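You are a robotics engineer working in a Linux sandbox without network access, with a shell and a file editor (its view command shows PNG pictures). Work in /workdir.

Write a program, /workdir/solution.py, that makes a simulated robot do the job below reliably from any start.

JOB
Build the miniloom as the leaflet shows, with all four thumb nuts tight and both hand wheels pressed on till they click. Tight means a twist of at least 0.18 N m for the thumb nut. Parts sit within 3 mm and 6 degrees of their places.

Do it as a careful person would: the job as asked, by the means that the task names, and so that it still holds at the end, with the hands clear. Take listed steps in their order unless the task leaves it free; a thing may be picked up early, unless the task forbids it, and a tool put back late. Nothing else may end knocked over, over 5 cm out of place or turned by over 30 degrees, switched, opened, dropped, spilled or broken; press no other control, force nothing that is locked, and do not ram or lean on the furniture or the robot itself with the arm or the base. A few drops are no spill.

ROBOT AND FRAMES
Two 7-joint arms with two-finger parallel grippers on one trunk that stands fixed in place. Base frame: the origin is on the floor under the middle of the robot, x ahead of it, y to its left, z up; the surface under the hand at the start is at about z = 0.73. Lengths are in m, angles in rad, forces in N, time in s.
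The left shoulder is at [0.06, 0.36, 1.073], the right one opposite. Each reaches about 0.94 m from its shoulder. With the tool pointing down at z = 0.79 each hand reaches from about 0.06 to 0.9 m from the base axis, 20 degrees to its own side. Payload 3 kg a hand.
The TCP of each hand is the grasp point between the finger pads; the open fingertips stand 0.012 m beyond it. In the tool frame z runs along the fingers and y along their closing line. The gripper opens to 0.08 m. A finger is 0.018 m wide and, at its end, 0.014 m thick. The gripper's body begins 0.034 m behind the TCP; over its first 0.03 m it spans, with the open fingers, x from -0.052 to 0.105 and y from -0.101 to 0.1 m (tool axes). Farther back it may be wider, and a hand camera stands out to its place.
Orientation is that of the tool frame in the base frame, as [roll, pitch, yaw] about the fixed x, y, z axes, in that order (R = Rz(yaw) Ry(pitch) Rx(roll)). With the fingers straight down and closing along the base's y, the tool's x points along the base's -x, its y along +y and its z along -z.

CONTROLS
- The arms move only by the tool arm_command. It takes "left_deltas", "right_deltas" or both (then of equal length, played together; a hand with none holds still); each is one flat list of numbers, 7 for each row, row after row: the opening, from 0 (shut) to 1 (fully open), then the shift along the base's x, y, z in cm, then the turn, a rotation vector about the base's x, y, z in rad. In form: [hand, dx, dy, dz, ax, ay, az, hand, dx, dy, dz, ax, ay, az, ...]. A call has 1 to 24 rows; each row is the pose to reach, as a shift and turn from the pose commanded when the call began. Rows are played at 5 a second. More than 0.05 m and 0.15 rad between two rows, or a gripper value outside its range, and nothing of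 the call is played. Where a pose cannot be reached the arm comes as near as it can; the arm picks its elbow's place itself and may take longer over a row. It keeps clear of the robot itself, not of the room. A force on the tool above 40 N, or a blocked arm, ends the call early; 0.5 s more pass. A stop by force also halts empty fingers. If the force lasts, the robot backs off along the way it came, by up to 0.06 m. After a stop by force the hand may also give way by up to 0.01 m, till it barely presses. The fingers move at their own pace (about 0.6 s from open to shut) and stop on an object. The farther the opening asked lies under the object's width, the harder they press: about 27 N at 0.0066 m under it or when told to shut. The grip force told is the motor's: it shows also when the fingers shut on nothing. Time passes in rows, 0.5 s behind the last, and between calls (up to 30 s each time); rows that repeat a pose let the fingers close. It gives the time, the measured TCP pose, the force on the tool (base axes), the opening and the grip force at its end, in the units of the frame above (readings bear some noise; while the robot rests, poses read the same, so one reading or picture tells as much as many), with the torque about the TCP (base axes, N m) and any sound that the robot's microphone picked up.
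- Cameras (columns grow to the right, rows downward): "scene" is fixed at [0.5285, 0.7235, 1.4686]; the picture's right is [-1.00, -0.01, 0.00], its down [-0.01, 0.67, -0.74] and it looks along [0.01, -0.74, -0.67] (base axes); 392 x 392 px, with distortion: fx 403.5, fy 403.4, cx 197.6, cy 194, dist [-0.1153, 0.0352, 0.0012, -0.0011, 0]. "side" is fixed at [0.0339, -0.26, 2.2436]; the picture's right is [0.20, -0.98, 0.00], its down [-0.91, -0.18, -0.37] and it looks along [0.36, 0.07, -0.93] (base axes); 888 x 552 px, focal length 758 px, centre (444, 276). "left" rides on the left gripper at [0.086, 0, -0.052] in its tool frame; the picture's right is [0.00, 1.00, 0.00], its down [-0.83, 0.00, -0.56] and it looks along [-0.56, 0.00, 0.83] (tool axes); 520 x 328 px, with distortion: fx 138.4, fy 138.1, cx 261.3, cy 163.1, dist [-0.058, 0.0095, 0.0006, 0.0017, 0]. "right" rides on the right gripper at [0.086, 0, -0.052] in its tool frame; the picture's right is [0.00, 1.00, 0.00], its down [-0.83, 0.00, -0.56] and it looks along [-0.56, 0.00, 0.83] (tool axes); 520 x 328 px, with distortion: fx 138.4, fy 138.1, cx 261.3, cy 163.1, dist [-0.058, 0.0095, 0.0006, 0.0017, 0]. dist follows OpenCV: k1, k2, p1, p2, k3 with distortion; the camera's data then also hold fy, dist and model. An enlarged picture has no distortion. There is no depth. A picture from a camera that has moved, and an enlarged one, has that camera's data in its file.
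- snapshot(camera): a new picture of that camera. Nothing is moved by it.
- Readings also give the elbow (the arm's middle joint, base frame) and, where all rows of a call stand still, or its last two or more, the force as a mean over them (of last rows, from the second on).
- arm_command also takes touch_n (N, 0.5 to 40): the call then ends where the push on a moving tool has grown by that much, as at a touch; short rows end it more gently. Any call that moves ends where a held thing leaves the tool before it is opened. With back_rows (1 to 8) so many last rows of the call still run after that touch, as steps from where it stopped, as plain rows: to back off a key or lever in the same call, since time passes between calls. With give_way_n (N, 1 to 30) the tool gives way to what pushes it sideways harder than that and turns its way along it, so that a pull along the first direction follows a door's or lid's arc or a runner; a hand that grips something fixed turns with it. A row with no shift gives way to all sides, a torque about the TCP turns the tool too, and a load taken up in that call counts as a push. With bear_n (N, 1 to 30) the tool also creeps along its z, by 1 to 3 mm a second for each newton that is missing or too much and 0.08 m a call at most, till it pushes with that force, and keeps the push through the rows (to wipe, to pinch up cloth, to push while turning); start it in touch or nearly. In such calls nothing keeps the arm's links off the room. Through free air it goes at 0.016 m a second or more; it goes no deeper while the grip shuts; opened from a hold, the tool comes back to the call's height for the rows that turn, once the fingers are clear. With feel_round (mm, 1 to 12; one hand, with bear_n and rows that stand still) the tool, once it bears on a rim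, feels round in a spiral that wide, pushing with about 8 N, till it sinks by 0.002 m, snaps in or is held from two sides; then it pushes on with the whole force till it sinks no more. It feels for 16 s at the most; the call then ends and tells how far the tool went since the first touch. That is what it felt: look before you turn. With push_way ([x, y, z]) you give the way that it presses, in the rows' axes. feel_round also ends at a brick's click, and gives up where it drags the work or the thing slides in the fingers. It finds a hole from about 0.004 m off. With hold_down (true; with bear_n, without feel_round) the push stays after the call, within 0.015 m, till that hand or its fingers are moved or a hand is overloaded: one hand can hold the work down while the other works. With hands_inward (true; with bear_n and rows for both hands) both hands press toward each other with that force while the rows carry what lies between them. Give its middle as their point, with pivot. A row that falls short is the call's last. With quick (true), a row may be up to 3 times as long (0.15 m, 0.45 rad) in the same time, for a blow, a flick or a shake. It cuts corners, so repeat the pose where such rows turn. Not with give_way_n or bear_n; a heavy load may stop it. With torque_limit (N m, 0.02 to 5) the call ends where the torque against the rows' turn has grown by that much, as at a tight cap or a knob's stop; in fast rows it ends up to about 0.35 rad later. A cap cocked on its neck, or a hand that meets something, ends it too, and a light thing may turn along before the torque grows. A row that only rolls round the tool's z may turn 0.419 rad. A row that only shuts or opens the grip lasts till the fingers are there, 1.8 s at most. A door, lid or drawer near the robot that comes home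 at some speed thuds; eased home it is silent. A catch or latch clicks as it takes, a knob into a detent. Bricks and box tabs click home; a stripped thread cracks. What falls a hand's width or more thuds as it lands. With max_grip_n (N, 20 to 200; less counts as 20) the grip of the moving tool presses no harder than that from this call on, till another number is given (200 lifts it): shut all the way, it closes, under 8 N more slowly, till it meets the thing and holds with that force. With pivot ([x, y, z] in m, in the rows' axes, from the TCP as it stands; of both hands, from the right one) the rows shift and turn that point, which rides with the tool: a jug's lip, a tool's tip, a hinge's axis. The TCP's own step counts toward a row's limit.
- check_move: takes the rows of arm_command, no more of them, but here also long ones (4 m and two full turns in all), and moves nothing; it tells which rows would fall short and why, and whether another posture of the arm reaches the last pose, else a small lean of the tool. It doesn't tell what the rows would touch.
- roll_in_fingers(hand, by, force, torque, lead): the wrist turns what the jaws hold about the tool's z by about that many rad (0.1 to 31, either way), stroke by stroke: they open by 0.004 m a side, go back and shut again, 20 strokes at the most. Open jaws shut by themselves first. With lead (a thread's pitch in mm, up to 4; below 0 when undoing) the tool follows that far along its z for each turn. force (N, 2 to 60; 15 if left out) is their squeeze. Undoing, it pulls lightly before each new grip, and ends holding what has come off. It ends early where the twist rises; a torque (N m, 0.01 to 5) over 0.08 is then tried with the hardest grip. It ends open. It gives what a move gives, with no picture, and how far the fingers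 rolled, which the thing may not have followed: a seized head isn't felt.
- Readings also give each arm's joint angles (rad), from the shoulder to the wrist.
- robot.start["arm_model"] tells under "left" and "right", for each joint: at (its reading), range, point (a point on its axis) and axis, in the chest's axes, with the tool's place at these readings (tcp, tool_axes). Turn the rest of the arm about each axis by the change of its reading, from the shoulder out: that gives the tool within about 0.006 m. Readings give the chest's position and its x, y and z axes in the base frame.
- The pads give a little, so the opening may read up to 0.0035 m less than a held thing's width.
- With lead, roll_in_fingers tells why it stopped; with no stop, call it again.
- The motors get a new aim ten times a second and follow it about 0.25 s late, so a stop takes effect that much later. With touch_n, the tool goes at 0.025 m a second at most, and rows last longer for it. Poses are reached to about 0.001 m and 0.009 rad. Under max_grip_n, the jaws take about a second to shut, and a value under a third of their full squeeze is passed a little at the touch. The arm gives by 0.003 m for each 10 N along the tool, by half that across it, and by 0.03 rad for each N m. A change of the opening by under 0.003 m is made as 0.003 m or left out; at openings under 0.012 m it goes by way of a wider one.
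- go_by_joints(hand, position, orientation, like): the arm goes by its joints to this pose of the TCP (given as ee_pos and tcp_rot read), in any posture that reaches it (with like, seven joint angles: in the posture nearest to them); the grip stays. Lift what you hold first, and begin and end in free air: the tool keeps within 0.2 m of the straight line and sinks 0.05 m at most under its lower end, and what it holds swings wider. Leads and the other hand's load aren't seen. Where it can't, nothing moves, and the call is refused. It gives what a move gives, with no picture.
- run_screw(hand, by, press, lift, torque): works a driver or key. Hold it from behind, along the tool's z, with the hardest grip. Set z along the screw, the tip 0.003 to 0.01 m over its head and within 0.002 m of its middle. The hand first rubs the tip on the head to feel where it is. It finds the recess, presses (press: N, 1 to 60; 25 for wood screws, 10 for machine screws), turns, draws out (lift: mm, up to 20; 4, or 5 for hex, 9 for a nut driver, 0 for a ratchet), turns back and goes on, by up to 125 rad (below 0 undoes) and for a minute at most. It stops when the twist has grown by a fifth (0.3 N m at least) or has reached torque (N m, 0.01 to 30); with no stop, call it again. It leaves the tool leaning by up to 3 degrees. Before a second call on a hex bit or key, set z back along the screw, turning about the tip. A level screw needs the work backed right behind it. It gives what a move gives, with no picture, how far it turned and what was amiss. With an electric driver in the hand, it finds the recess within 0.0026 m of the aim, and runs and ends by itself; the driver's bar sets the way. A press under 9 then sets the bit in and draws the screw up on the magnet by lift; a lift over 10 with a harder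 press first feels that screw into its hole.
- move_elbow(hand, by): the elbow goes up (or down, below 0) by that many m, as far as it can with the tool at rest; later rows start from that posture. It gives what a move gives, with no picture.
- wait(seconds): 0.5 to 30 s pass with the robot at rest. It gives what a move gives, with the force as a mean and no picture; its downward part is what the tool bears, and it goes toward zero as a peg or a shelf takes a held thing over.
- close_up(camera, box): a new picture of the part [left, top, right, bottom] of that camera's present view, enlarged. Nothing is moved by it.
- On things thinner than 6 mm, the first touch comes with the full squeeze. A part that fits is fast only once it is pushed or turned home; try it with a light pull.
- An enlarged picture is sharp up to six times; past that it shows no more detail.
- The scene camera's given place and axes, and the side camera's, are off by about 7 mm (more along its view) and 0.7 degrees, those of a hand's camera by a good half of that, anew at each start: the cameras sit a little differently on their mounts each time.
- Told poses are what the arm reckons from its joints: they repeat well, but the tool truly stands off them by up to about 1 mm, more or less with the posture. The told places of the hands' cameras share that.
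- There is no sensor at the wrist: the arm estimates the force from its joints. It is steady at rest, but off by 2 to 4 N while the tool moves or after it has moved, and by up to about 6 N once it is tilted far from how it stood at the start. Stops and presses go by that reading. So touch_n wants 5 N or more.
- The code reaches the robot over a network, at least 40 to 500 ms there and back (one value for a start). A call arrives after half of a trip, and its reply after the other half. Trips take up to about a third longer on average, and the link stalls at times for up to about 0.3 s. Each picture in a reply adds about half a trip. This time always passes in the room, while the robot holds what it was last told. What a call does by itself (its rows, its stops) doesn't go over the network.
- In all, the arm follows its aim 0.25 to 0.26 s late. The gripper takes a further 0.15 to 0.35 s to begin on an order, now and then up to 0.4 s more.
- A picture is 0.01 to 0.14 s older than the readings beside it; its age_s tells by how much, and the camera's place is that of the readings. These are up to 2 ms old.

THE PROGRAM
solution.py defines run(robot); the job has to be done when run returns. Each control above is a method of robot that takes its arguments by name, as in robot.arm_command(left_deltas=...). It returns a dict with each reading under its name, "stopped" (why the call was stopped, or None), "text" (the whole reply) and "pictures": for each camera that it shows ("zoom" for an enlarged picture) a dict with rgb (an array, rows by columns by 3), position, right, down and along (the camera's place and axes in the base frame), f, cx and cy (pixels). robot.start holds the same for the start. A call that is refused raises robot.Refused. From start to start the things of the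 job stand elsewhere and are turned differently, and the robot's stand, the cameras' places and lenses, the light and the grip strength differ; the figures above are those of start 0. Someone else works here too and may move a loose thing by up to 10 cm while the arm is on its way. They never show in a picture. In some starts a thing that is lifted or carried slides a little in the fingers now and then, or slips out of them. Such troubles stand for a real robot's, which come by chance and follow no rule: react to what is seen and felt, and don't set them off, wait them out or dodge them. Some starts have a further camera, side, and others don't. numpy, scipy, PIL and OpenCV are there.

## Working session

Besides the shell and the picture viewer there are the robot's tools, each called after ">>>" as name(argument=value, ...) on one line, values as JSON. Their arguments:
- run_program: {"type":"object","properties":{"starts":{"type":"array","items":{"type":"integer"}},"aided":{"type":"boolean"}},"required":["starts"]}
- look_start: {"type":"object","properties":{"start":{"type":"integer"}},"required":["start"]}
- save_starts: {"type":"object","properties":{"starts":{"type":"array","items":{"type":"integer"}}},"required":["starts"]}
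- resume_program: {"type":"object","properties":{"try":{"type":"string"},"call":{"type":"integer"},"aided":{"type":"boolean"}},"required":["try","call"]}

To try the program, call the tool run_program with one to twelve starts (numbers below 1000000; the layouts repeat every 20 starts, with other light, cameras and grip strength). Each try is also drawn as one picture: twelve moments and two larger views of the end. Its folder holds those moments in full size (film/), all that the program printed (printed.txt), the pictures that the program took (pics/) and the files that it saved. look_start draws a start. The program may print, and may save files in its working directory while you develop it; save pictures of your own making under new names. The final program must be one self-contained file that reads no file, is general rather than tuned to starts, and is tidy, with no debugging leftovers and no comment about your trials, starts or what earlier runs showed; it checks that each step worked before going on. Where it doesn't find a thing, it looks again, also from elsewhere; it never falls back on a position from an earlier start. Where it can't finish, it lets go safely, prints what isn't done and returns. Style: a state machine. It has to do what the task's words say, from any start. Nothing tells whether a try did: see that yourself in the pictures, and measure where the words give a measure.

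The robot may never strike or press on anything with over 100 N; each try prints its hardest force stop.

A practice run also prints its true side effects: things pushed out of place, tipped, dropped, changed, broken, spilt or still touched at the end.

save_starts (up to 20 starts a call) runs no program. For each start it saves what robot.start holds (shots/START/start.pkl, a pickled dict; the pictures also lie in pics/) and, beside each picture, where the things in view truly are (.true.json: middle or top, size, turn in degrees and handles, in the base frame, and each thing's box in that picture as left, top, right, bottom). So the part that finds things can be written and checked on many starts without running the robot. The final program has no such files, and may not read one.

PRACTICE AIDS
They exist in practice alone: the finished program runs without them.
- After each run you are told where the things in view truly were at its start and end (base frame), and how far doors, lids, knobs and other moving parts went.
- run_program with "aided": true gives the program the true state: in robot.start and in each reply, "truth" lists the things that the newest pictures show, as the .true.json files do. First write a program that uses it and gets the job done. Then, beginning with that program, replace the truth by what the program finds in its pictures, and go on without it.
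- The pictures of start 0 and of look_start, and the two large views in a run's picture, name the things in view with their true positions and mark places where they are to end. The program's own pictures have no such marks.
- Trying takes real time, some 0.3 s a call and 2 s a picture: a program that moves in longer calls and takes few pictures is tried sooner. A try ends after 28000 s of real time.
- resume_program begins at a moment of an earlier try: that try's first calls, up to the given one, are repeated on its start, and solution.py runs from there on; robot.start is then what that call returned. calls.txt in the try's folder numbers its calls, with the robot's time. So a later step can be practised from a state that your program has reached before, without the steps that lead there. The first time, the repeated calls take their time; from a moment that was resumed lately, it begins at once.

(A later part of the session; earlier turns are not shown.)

```bash
cd /workdir && cat src/h_build.py
```

```text
# ---------------------------------------------------------------- the job, as a state machine

AHEAD = (120, 0, 400, 176)
BROAD = (10, 0, 510, 315)
WIDE = (50, 0, 470, 270)
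ALONG = (130, 0, 390, 260)
TOUCH, FIRM_PUSH = 8, 31
TIGHT, THREAD_PITCH, STROKE = 0.21, 1.0, 2.4
FASTENED, ON_STUDS = ('nut', 'wheel'), ('keeper', 'rail')
LEEWAY = {'nut': 9.5, 'wheel': 4, 'heddle': 5.5}
FOOT_PAST_BLOCKS = 40
MOST_MISHAPS, MOST_PLANS = 25, 120
MISRECKONINGS = (ArithmeticError, AttributeError, LookupError, TypeError, ValueError)


class Mishap(Exception):
    """A step did not work; the machine recovers and plans anew."""


class Builder:
    """Each state is a method that returns the next state, or None at the end."""

    def __init__(self, robot):
        self.robot = robot
        self.arms = {hand: Arm(robot, hand) for hand in SIDES}
        self.arm = self.bench = self.planner = self.job = None
        self.held, self.taken_at, self.braced = None, None, False
        self.leads, self.guesses, self.doubted, self.examined = [], [], [], []
        self.views, self.entries, self.flaws = [], [], []
        self.mishaps = self.plans = self.searches = self.sweeps = self.setbacks = self.attempts = 0
        self.height = self.proofs = 0

    def run(self):
        state = self.find_plate
        while state:
            state = self.step(state)

    def step(self, state):
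        try:
            return state()
        except (Mishap, self.robot.Refused) + MISRECKONINGS as mishap:
            print(f'{state.__name__}: {mishap}')
            self.mishaps += 1
            if state == self.finish:
                return None
            return self.recover if self.mishaps < MOST_MISHAPS else self.finish

    # -- helpers

    def route(self, arm, start, goal, held=None):
        part = None if held is None else self.job.part
        load = [] if held is None else [carry(held, part.shape.skin)]
        return Relief(self.bench.bodies(part)).route(arm.hand, start, goal, load)

    def travel(self, arm, goal, held=None):
        corners = self.route(arm, arm.pose, goal, held) if self.bench else [goal, goal]
        if corners is None:
            raise Mishap('no way leads there')
        self.follow(arm, corners, 0.045 if held is None else 0.03)

    def follow(self, arm, corners, stride):
        arm.raise_elbow()
        self.go(arm, *corners[:-1], stride=stride)
        arm.straighten()
        if length(corners[-1][:3, 3] - arm.pose[:3, 3]) > 3 * MM:
            self.go(arm, corners[-1], stride=0.014)

    @staticmethod
    def go(arm, *corners, **options):
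        stopped = arm.move(*corners, **options)
        if stopped:
            raise Mishap(stopped)

    def park(self, arm):
        if length(arm.pose[:3, 3] - PARKED[arm.hand][:3, 3]) > 0.03:
            self.travel(arm, PARKED[arm.hand])

    def take_arm(self, hand):
        self.park(self.arms['left' if hand == 'right' else 'right'])
        self.arm = self.arms[hand]
        return self.arm

    def view_from(self, hand, eye, rotation=DOWN, points=None):
        """A view, of the points or of all that is below, from that place or from as near to it as the arm reaches."""
        def easily_reached(place):
            way = reach_margin(hand, place) > 0.015 and self.route(arm, arm.pose, place)
            return way and way[-2][2, 3] < TABLE_Z + 0.48

        arm, tool = self.take_arm(hand), pose(eye, rotation) @ at(-86, 0, 52)
        ease = SHOULDERS[hand] + 0.45 * X - tool[:3, 3]
        choices = [shifted(tool, share * ease) for share in np.linspace(0, 1, 30)]
        self.travel(arm, next(filter(easily_reached, choices), choices[-1]))
        return arm.look(AHEAD if points is None else arm.window(points))

    def look_round(self, centre):
        """Views of a place on the table from four sides."""
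        hand, views = 'left' if centre[1] > 0 else 'right', []
        for yaw in (0.9, 0.1, -0.8, -1.9):
            swing = turn(Z * yaw * SIDES[hand]) @ turn(Y * -0.15)
            views.append(self.view_from(hand, np.r_[centre[:2], TABLE_Z] + swing @ (-0.07, 0, 0.33), swing @ DOWN))
        return views

    def look_all_over(self, shift):
        views = []
        for row, y in enumerate((0.42, 0.2, -0.03, -0.27, -0.5)):
            for x, skew in ((-0.13, -0.04), (0.07, 0.04))[::BOTH[row % 2]]:
                eye = self.bench.origin[:3, 3] + (x, y + skew, 0.34) + shift
                views.append(self.view_from('left' if y > 0 else 'right', eye))
        return views

    def scene(self, views, *without):
        return Scene(views, self.bench.table, self.bench.bodies(*without))

    def lose(self, part, *frames):
        """Strikes a part off the bench, to be looked for round its last known pose and at the other poses."""
        for parts in (self.bench.loose, self.bench.fitted):
            if part in parts:
                parts.remove(part)
        self.leads.append(part.centre)
        self.guesses += [(part.kind, frame) for frame in frames or [part.frame]]

    def goal(self, short=0.0):
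        """The tool pose that holds the part so many mm short of its place."""
        target = self.job.target
        frame = target.frame if target.seat is None else self.bench.plate.frame @ target.seat
        return shifted(frame, way_out(self.job.kind, frame) * short * MM) @ inverse(self.held)

    def outward(self):
        return unit(self.goal(1)[:3, 3] - self.goal()[:3, 3])

    def shortfall(self):
        """How many mm the held part is still short of its place."""
        return (self.arm.pose[:3, 3] - self.goal()[:3, 3]) @ self.outward() / MM

    def aside(self):
        """How many mm the held part lies beside the way to its place."""
        return length((self.arm.pose - self.goal(self.shortfall()))[:3, 3]) / MM

    def measure_part(self, closely):
        """Finds the held part in a new picture, which it returns."""
        arm, part = self.arm, self.job.part
        self.check_grip()
        part.frame = arm.pose @ self.held
        if closely and part.kind not in LONG_GRIPS:
            view = arm.look(arm.window(np.vstack([part.corners + 0.02 * way for way in (X, -X, Y, -Y, -2 * Z)])))
        else:
            view = arm.look(ALONG if closely else WIDE)
        self.held = fit_held(part, self.held, arm.pose, [view], self.bench.fitted).frame
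        view.blockers.append((part.shape, arm.pose @ self.held))
        return view

    def measure(self, spread):
        """Finds the held part in a new picture, and the loom in all those taken since it was last touched."""
        self.views.append(self.measure_part(bool(self.views)))
        if not self.measure_loom(self.views, spread):
            raise Mishap('the loom is not where it was')
        if length(turn_of((self.held @ self.job.grasp.tool)[:3, :3])) > 0.26:
            self.give_up_hold(f'the {self.job.kind} has turned too far in the fingers')

    def give_up_hold(self, reason):
        self.setbacks = max(self.setbacks, 1)
        raise Mishap(reason)

    def measure_loom(self, views, spread, guess=None):
        loom = fit_loom(self.bench, views, spread, self.bench.plate.frame if guess is None else guess)
        if loom.quality > 0.4:
            self.bench.move_plate(loom.frame)
        return loom.quality > 0.4

    def feel_in(self, enough):
        """While the part rests on a rim and still gets on, feels round for the opening."""
        before = np.inf
        while enough < self.shortfall() < before - 2 and self.holding():
            before = self.shortfall()
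            self.arm.play([self.arm.pose] * 3, bear_n=TOUCH, feel_round=3, push_way=(-self.outward()).tolist())

    def holding(self):
        return self.arm.holds(self.job.grasp.width, self.job.grasp.rough)

    def check_grip(self):
        if not self.holding():
            raise Mishap(f'the {self.job.kind} is not in the fingers')

    # -- getting to know the table

    def find_plate(self):
        arm = self.take_arm('right')
        for place in ((0.52, -0.06, 1.14), (0.45, -0.2, 1.2), (0.45, 0.1, 1.2)):
            self.travel(arm, pose(place + 0.01 * self.mishaps * Y, DOWN))
            plate = find_base(arm.look(BROAD), [])
            if plate is not None:
                self.bench = Bench(plate)
                return self.calibrate
        raise Mishap('the base plate is not to be seen')

    def calibrate(self):
        """Looks at the plate with each wrist turned four ways and from two sides, to learn how its camera sits."""
        plate, plates = self.bench.plate.frame, []
        for hand in ('right', 'left'):
            views = []
            for yaw, tilt in ((-1.4, 0), (0, 0.25), (0, -0.3), (0.9, 0)):
                swing = turn(Z * yaw * SIDES[hand]) @ turn(Y * tilt)
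                views.append(self.view_from(hand, plate[:3, 3] + swing @ (-0.06, 0, 0.25), swing @ DOWN))
            for side in (-0.12, 0.16):
                eye = plate[:3, 3] + (-0.08, side * SIDES[hand], 0.28)
                views.append(self.view_from(hand, eye, points=carry(plate, 1.15 * SHAPES['base'].corners)))
            starts = [shifted(plate, 0.012 * way) for way in (0 * X, X, -X, Y, -Y)]
            agreement, mount, plate = max((fit_mount(views, start) for start in starts), key=lambda found: found[0])
            if agreement < 0.6:
                raise Mishap('the plate does not look the same from all sides')
            self.arm.mount = mount
            plates.append(plate)
        self.bench = Bench(nudged(plates[0], step_between(*plates) / 2))
        self.planner = Planner(self.bench)
        return self.survey

    def survey(self):
        """Looks over the whole table, from new places each time."""
        bench = self.bench
        views = self.look_all_over(((0, 0, 0), (0.04, -0.1, -0.03), (-0.03, 0.09, -0.03))[self.sweeps % 3])
        self.sweeps += 1
        if all(body.kind != 'leaflet' or body.centre[1] > bench.high[1] for body in bench.fixed):
            bench.fixed.append(find_leaflet(views, bench.origin))
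        for upright in (False, True) if bench.loose or bench.fitted else (True,):
            self.leads += find_parts(bench, views, -np.inf, np.inf, bench.rests, upright)
        return self.plan

    def search(self):
        """Looks round a place for missing parts, however they lie."""
        centre = self.leads[0]
        self.leads = [lead for lead in self.leads if length((lead - centre)[:2]) > 0.05]
        views = self.look_round(centre)
        if length((centre - self.bench.plate.centre)[:2]) < 0.2:
            self.measure_loom(views, 6)
        self.searches += 1
        low, high = centre[:2] - 0.28, centre[:2] + 0.28
        for upright in (False, True):
            leads = find_parts(self.bench, views, low, high, self.guesses + self.bench.rests, upright)
            self.leads += [lead for lead in leads if length((lead - centre)[:2]) > 0.05 and self.searches < 6]
        return self.plan

    def examine_beam(self):
        """Looks closely at both ends of a beam, to be sure which has the long tip."""
        beam = self.examined[-1]
        hand, eye = 'left' if beam.centre[1] > 0 else 'right', np.r_[beam.centre[:2] - (0.05, 0), TABLE_Z + 0.28]
        views = [self.view_from(hand, eye, points=carry(beam.frame, 1.25 * beam.shape.corners))]
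        scene = self.scene(views, beam)
        sighting = scene.locate('beam', beam.frame, 5)
        if sighting.sure > 0.45:
            beam.frame = max((sighting.frame, sighting.frame @ at(0, 0, 0, 180)), key=scene.tip_shows)
        return self.plan

    # -- mishaps

    def recover(self):
        arm, job = self.arm, self.job
        if self.taken_at is not None:
            self.planner.bar(job.hand, self.taken_at)
        if self.held is not None:
            if self.holding():
                return self.withdraw
            job.part.frame, self.held = arm.pose @ self.held, None
            self.lose(job.part, job.source.frame, shifted(job.target.frame, (job.kind == 'nut') * 6.5 * MM * Z))
            arm.grip(min(arm.width + 0.012, (job.grasp.width + 8) * MM))
        self.unbrace()
        for other in self.arms.values():
            if length(other.pose[:3, 3] - MEETING) < 0.12:
                other.move(other.pose @ at(0, 0, -130), stride=0.02)
        if arm.pose[2, 3] < TABLE_Z + 0.2:
            arm.move(shifted(arm.pose, 0.06 * way_in(arm.pose)), stride=0.015)
        return self.unbend if self.planner else self.find_plate

    def withdraw(self):
        """Backs a held part away to try again; the second time, it is put down to be taken anew."""
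        job, arm, bench = self.job, self.arm, self.bench
        self.setbacks += 1
        if self.setbacks > 4:
            return self.let_go
        clear = ENTRIES[job.kind][0] + 10
        if length(arm.pose[:3, 3] - self.goal()[:3, 3]) < clear * MM:
            self.go(arm, shifted(arm.pose, self.outward() * (clear - self.shortfall()) * MM), stride=0.005)
        self.unbrace()
        self.take_arm(job.hand)
        if self.views and not self.measure_loom(self.views, 6):
            self.go(arm, shifted(arm.pose, 0.12 * Z))
            view = self.measure_part(False)
            if not self.measure_loom([view], 8):
                self.measure_loom([view], 8, find_base(view, bench.fixed))
        if self.setbacks > 1:
            self.planner.bar(job.hand, job.target.frame @ job.grasp.tool)
            for refuge in itertools.islice(self.planner.refuges(job, self.held), 12):
                way = self.route(arm, arm.pose, refuge.frame @ inverse(self.held), self.held)
                if way and arm.can_follow(way):
                    job.target, job.sequel = refuge, None
                    break
        return self.carry

    def let_go(self):
        """Sets the held part down right where the hand is, to be looked for anew."""
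        arm, part = self.arm, self.job.part
        arm.move(shifted(arm.pose, (TABLE_Z - arm.pose[2, 3]) * Z), stride=0.005, touch_n=TOUCH)
        arm.grip(arm.width + 0.012)
        part.frame, self.held = arm.pose @ self.held, None
        self.lose(part)
        return self.recover

    def unbend(self):
        """An elbow that has swung out could meet a wall; with the tool upright in free air it comes back."""
        arm = self.arm
        if arm.elbow_out:
            with contextlib.suppress(Mishap):
                self.travel(arm, pose((0.5, 0.5 * arm.pose[1, 3], TABLE_Z + 0.26), DOWN))
        return self.plan

    # -- one transfer

    def plan(self):
        bench, kind = self.bench, self.bench.next_kind()
        self.plans, self.taken_at = self.plans + 1, None
        if kind is None or self.plans > MOST_PLANS:
            return self.finish
        if any(map(bench.unfound, SEATS)):
            if self.leads:
                return self.search
            if self.sweeps < (3 if bench.unfound(kind) else 2):
                return self.survey
        else:
            self.leads, self.guesses, self.sweeps, self.searches = [], [], 0, 0
< truncated lines 331-395 >
....grasp.tool
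        up = way_in(tool)
        arm.move(shifted(tool, 0.06 * up), shifted(tool, 0.025 * up), stride=0.005, touch_n=TOUCH) \
            or arm.move(shifted(tool, 0.021 * up), tool, stride=0.005, touch_n=TOUCH)
        self.taken_at = tool
        if arm.pose[2, 3] - tool[2, 3] > 3 * MM:
            raise Mishap(f'the hand touched something over the {job.kind}')
        centred = (job.kind == 'nut', True, False)
        self.held = shifted(inverse(job.grasp.tool), np.where(centred, 0, carry(inverse(arm.pose), tool[:3, 3])))
        arm.grip(0)
        self.check_grip()
        if job.kind == 'nut' and job.target.seat is not None and job.target.has(job.part):
            self.height, self.attempts, self.proofs = self.shortfall(), 0, 0
            return self.screw
        in_rest = job.kind == 'heddle' and job.part.upright and not self.bench.over_plate(job.part.centre)
        return self.slide if in_rest and job.target.seat is None and not job.sequel else self.lift

    def slide(self):
        arm = self.arm
        shift = self.job.target.frame[:3, 3] - self.job.source.frame[:3, 3]
        along = self.job.part.frame[:3, 0]
        end = shifted(arm.pose, along * (along @ shift))
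        self.go(arm, shifted(arm.pose, 3 * MM * Z), shifted(end, 3 * MM * Z), end, stride=0.008)
        return self.release

    def lift(self):
        job, arm = self.job, self.arm
        self.go(arm, shifted(arm.pose, 0.02 * way_out(job.kind, job.part.frame)), stride=0.005)
        self.check_grip()
        return self.carry

    def carry(self):
        job, self.taken_at = self.job, None
        if job.sequel:
            self.travel(self.arm, self.goal(), self.held)
            return self.hand_over
        if job.target.seat is None:
            self.travel(self.arm, self.goal(40), self.held)
            return self.lay_down if job.grasp.rough else self.set_down
        self.entries, self.attempts, self.arm.sounds = list(ENTRIES[job.kind]), 0, ''
        return self.sight

    def hand_over(self):
        """The other hand takes the part in the air; only then does this one let go."""
        giver, taker, sequel = self.arm, self.arms[self.job.sequel.hand], self.job.sequel
        self.measure_part(True)
        self.go(giver, self.goal(), stride=0.01)
        tool = giver.pose @ self.held @ sequel.grasp.tool
        ready = tool @ at(0, 0, -130)
        taker.opening = opening = (sequel.grasp.width + 12) * MM
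        self.go(taker, shifted(ready, SIDES[taker.hand] * 0.1 * Y), ready, tool @ at(0, 0, -50))
        stopped = taker.move(tool, stride=0.005, touch_n=TOUCH)
        if not stopped:
            taker.grip(0)
        if stopped or not taker.holds(sequel.grasp.width):
            taker.grip(opening)
            self.go(taker, ready)
            raise Mishap(f'the other hand could not take the {sequel.kind}')
        giver.grip((self.job.grasp.width + 12) * MM)
        self.job, self.arm, self.held = sequel, taker, inverse(sequel.grasp.tool)
        back = giver.pose @ at(0, 0, -130)
        self.go(giver, back, shifted(back, SIDES[giver.hand] * 0.1 * Y), stride=0.02)
        self.park(giver)
        self.measure_part(True)
        return self.carry

    def sight(self):
        """Hovers beside the seat, so that the part does not hide it."""
        hover = self.goal(self.entries[0] + 22)
        side = hover[:3, 1] * np.sign(hover[:3, 1] @ (self.bench.plate.centre - hover[:3, 3]))
        self.travel(self.arm, shifted(hover, side * 0.04 * (self.job.kind == 'frame')), self.held)
        self.views = []
        self.measure(6)
        return self.brace if self.job.kind == 'wheel' and not self.braced else self.align

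    def brace(self):
        """The left hand takes hold of the left side of the loom, opposite the wheel's seat."""
        left = self.arms['left']
        hold = levelled(self.bench.plate.frame) @ at(np.sign(self.job.target.seat[0, 3]) * 36, 90, 63) @ pose(rotation=DOWN)
        left.opening = 0.034
        self.travel(left, shifted(hold, 0.035 * Z))
        self.braced = True
        self.go(left, hold, stride=0.005, touch_n=TOUCH)
        left.grip(0)
        if not left.holds(16):
            raise Mishap('the left hand has no hold on the loom')
        self.views = []
        return self.align

    def unbrace(self):
        left = self.arms['left']
        if self.braced:
            left.grip(0.034)
            left.move(shifted(left.pose, 0.07 * Z))
            self.braced = False

    def set_down(self):
        self.measure_part(True)
        self.arm.move(self.goal(25), self.goal(-1), stride=0.005, touch_n=TOUCH)
        if self.job.kind in dict(RESTING):
            self.feel_in(4)
        self.check_grip()
        if self.shortfall() > 5 + 5 * self.setbacks:
            raise Mishap(f'something is in the way of the {self.job.kind}')
        return self.release

    def lay_down(self):
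        """Lets a roughly held part settle on the table, where it is then looked for anew."""
        job, arm = self.job, self.arm
        arm.move(self.goal(25), self.goal(), stride=0.005, touch_n=TOUCH)
        arm.grip(job.target.opening(job.grasp))
        job.part.frame, self.held = job.target.frame, None
        self.lose(job.part)
        raise Mishap(f'the {job.kind} had to be laid down')

    def align(self):
        """Hovers just short of the seat until a picture asks for no more than a small correction."""
        hover = self.entries[0] + 5
        for _ in range(3):
            self.go(self.arm, self.goal(hover + 10), self.goal(hover), stride=0.005)
            self.measure(2.5)
            if length(step_between(self.arm.pose, self.goal(hover)) * (1, 1, 1, 0.1, 0.1, 0.1)) < 4 * MM:
                break
        self.arm.move(self.goal(hover - 2.5), stride=0.003, touch_n=TOUCH)
        return self.thread if self.job.kind in ON_STUDS else self.insert

    def thread(self):
        """Stirs the part onto its two studs, at first only so far that it can't jam if one end stays up."""
        arm, part, entry = self.arm, self.job.part, self.entries[0]
        radius = (1.2, 1.2, 1.8, 0.8, 1.5)[self.attempts] * MM
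        angles = np.arange(20) * np.pi / 3 + 2.4 * self.attempts
        stir = [nudged(self.goal(short), np.r_[turn(Z * angle) @ X * radius, Z * 0.006 * np.sin(0.7 * angle)])
                for short, angle in zip(np.linspace(entry + 1, entry - 4, len(angles)), angles)]
        arm.play(stir + [self.goal(entry - 5.5)] * 2, touch_n=1.5 * TOUCH)
        self.measure_part(True)
        part.frame = arm.pose @ self.held
        if part.off(self.goal() @ self.held) > entry - 1.5:
            return self.retry
        arm.move(self.goal(entry - 6), self.goal(-2), stride=0.003, touch_n=TOUCH)
        self.feel_in(3)
        return self.release

    def insert(self):
        """Lowers the part to its next entry or its seat. The heddle is not rubbed on a block, which would topple."""
        arm, kind, entry = self.arm, self.job.kind, self.entries[0]
        depth, leeway = self.entries[1] + 5 if self.entries[1:] else -2, LEEWAY.get(kind, 3)
        arm.move(self.goal(entry + 2), self.goal(depth), stride=0.003, touch_n=TOUCH)
        if kind != 'heddle' or self.shortfall() < FOOT_PAST_BLOCKS:
            self.feel_in(max(depth, 0) + leeway)
        self.check_grip()
        if self.aside() > 3:
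            self.views = []
            self.measure(7)
        self.height = self.shortfall()
        astray = self.aside() > 3.5 + self.attempts / 2 + 2 * (kind == 'heddle')
        if astray or not -4 - 5 * (kind == 'wheel') < self.height < max(depth, 0) + leeway:
            return self.retry
        if kind == 'nut' and self.height < 2:
            self.give_up_hold('the nut does not take the thread')
        if kind == 'heddle' and self.height < leeway and self.aside() > 1:
            arm.move(self.goal(self.height + 1), self.goal(self.height), stride=MM, touch_n=TOUCH)
        self.entries, self.attempts, self.proofs = self.entries[1:], 0, 0
        return self.align if self.height > leeway else {'nut': self.screw, 'wheel': self.press}.get(kind, self.release)

    def retry(self):
        self.attempts += 1
        if self.attempts > (4 if self.job.kind in ON_STUDS else 3):
            raise Mishap(f'the {self.job.kind} does not go in')
        back = self.entries[0] + 10 - self.shortfall()
        self.go(self.arm, shifted(self.arm.pose, self.outward() * back * MM), stride=0.004)
        self.views = []
        self.measure(5)
        return self.align

    def screw(self):
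        """One stroke of the wrist. A nut is tight once it has twice withstood the twist and then held against the hand."""
        arm = self.arm
        if not self.attempts and length(lean_and_yaw(arm.hand, arm.pose)[0]) > 0.04:
            self.attempts += 1
            arm.grip(0.037)
            return self.regrip
        arm.grip(0)
        withstood = (self.height < 2 or self.attempts > 8) and arm.twist(0.7, swing=0.035, torque_limit=TIGHT)
        angle = min(STROKE - arm.roll, 0.8 if withstood else np.inf)
        arm.twist(angle, 0.8 * MM, 0.06 if withstood else 0.41)
        self.height = max(self.height - THREAD_PITCH * angle / (2 * np.pi), 0.3)
        borne = arm.torque[2]
        arm.grip(0.037)
        self.proofs += bool(withstood) and borne - arm.torque[2] > 0.08
        self.attempts += 1
        if self.proofs < 2 and self.attempts < 24:
            return self.regrip
        if self.proofs < 2:
            self.flaws.append('a thumb nut did not prove tight')
        return self.release

    def regrip(self):
        """Turns the open hand back and sees how far the nut has come."""
        arm, nut = self.arm, self.job.part
        if arm.roll > STROKE - 1.5:
            arm.twist(-STROKE - arm.roll)
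        nut.frame = self.goal(self.height) @ self.held
        if self.attempts % 2:
            view = arm.look(arm.window(carry(nut.frame, 2 * nut.shape.corners)))
            found = fit([(nut.shape, ALONE)], nut.frame, [view], [], (0.3, 0.3, 4, 0.1, 0.1, 0.1), (4, 3, 2, 1, 1))
            if found.quality > 0.5:
                self.height = max(self.height + 0.7 * (found.frame[2, 3] - nut.frame[2, 3]) / MM, 0.3)
        above = self.goal(self.height) @ self.held @ self.job.grasp.tool
        upright = pose(above[:3, 3], turn(Z * lean_and_yaw(arm.hand, arm.pose)[1]) @ DOWN)
        arm.play(between(arm.hand, arm.pose, upright, 0.01, 0.06))
        return self.screw

    def press(self):
        """Pushes the wheel along its axle till it clicks; if it does not, again with the shut fingertips."""
        arm, out = self.arm, self.outward()
        while 'snap' not in arm.sounds and arm.force @ out < FIRM_PUSH + 2 * self.attempts and self.shortfall() > -30:
            if arm.move(shifted(arm.pose, -2 * MM * out), stride=MM):
                break
        arm.move(shifted(arm.pose, out * (arm.force @ out) * 0.45 * MM), stride=0.003)
        if 'snap' in arm.sounds:
            return self.release
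        self.attempts += 1
        if self.attempts > 2:
            raise Mishap('the wheel does not click')
        if self.attempts == 1:
            arm.grip(0.055)
            self.go(arm, shifted(self.goal(25), -0.002 * Z), stride=0.008)
            arm.grip(0)
            arm.move(shifted(self.goal(-10), -0.002 * Z), stride=0.003, touch_n=TOUCH)
        return self.press

    def release(self):
        job, arm, out = self.job, self.arm, self.outward()
        job.part.frame, self.held = job.target.frame, None
        if job.target.seat is not None:
            self.bench.seat(job.part, job.target.seat)
        arm.grip(job.target.opening(job.grasp))
        arm.move(shifted(arm.pose, 0.015 * out), shifted(arm.pose, 0.015 * out + 0.055 * Z), stride=0.012)
        self.unbrace()
        return self.centre if job.kind == 'heddle' and job.target.seat is not None else self.check

    def centre(self):
        """The heddle has play along its length. If it clearly lies off the middle, it is taken once more and shifted."""
        def ends_show(far):
            frame, others = shifted(heddle.frame, far * MM * along), self.bench.bodies(heddle)
            return fit([(heddle.shape, ALONE)], frame, views, others, (1, 1, 0.3, 0.01, 0.01, 0.3), (1.2, 1, 1)).weakest

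        job, arm, views = self.job, self.arm, [self.arm.look(WIDE)]
        self.measure_loom(views, 6)
        heddle, along = job.part, job.part.frame[:3, 0]
        far = max((-3, -2, 2, 3), key=ends_show)
        if ends_show(far) > max(0.35, *map(ends_show, (-1, 0, 1))) + 0.15:
            off = far * MM * along
            tool = shifted(heddle.frame @ job.grasp.tool, off)
            if not arm.move(shifted(tool, 0.03 * Z), tool, stride=0.005, touch_n=TOUCH):
                arm.grip(0)
                arm.move(shifted(arm.pose, MM * Z), shifted(arm.pose, MM * Z - 0.55 * off), stride=MM)
                arm.grip(job.target.opening(job.grasp))
            arm.move(shifted(tool, 0.07 * Z), stride=0.012)
        return self.check

    def check(self):
        """Sees that the part is where it was put, if need be from more sides; with the heddle, the blocks too.
        Nuts and wheels have shown it by holding."""
        def in_place(part):
            sighting = self.scene(views, part).locate(part.kind, part.frame, 3)
            return sighting.fit.quality > 0.62 and part.off(sighting.frame) < (2.8 if fitted else 4)

        job, views = self.job, [self.arm.look(WIDE)]
        fitted, unsure = job.part.seat is not None, [job.part]
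        if fitted:
            self.measure_loom(views, 6)
            unsure = [] if job.kind in FASTENED else self.bench.fitted[-3:] if job.kind == 'heddle' else unsure
        unsure = [part for part in unsure if not in_place(part)]
        if fitted and unsure:
            views = self.look_round(job.part.centre)
            self.measure_loom(views, 6)
        for part in [part for part in unsure if not in_place(part)]:
            print(f'check: the {part.kind} is not where it was put')
            self.lose(part)
        if job.kind == 'heddle' and job.part in self.bench.fitted and self.bench.free_seats('block'):
            self.bench.unseat(job.part)
        return self.unbend

    def finish(self):
        """Sets down whatever is still held, takes the hands away and tells what is not done."""
        with contextlib.suppress(Mishap, self.robot.Refused):
            if self.held is not None:
                self.let_go()
            self.unbrace()
        for arm in self.arms.values():
            with contextlib.suppress(Mishap, self.robot.Refused):
                self.park(arm)
        missing = [kind for kind in SEATS for _ in (self.bench.free_seats(kind) if self.bench else SEATS[kind])]
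        undone = self.flaws + (['not fitted: ' + ', '.join(missing)] if missing else [])
        print('; '.join(undone) or 'The miniloom is built.')
        return None


def run(robot):
    Builder(robot).run()
```

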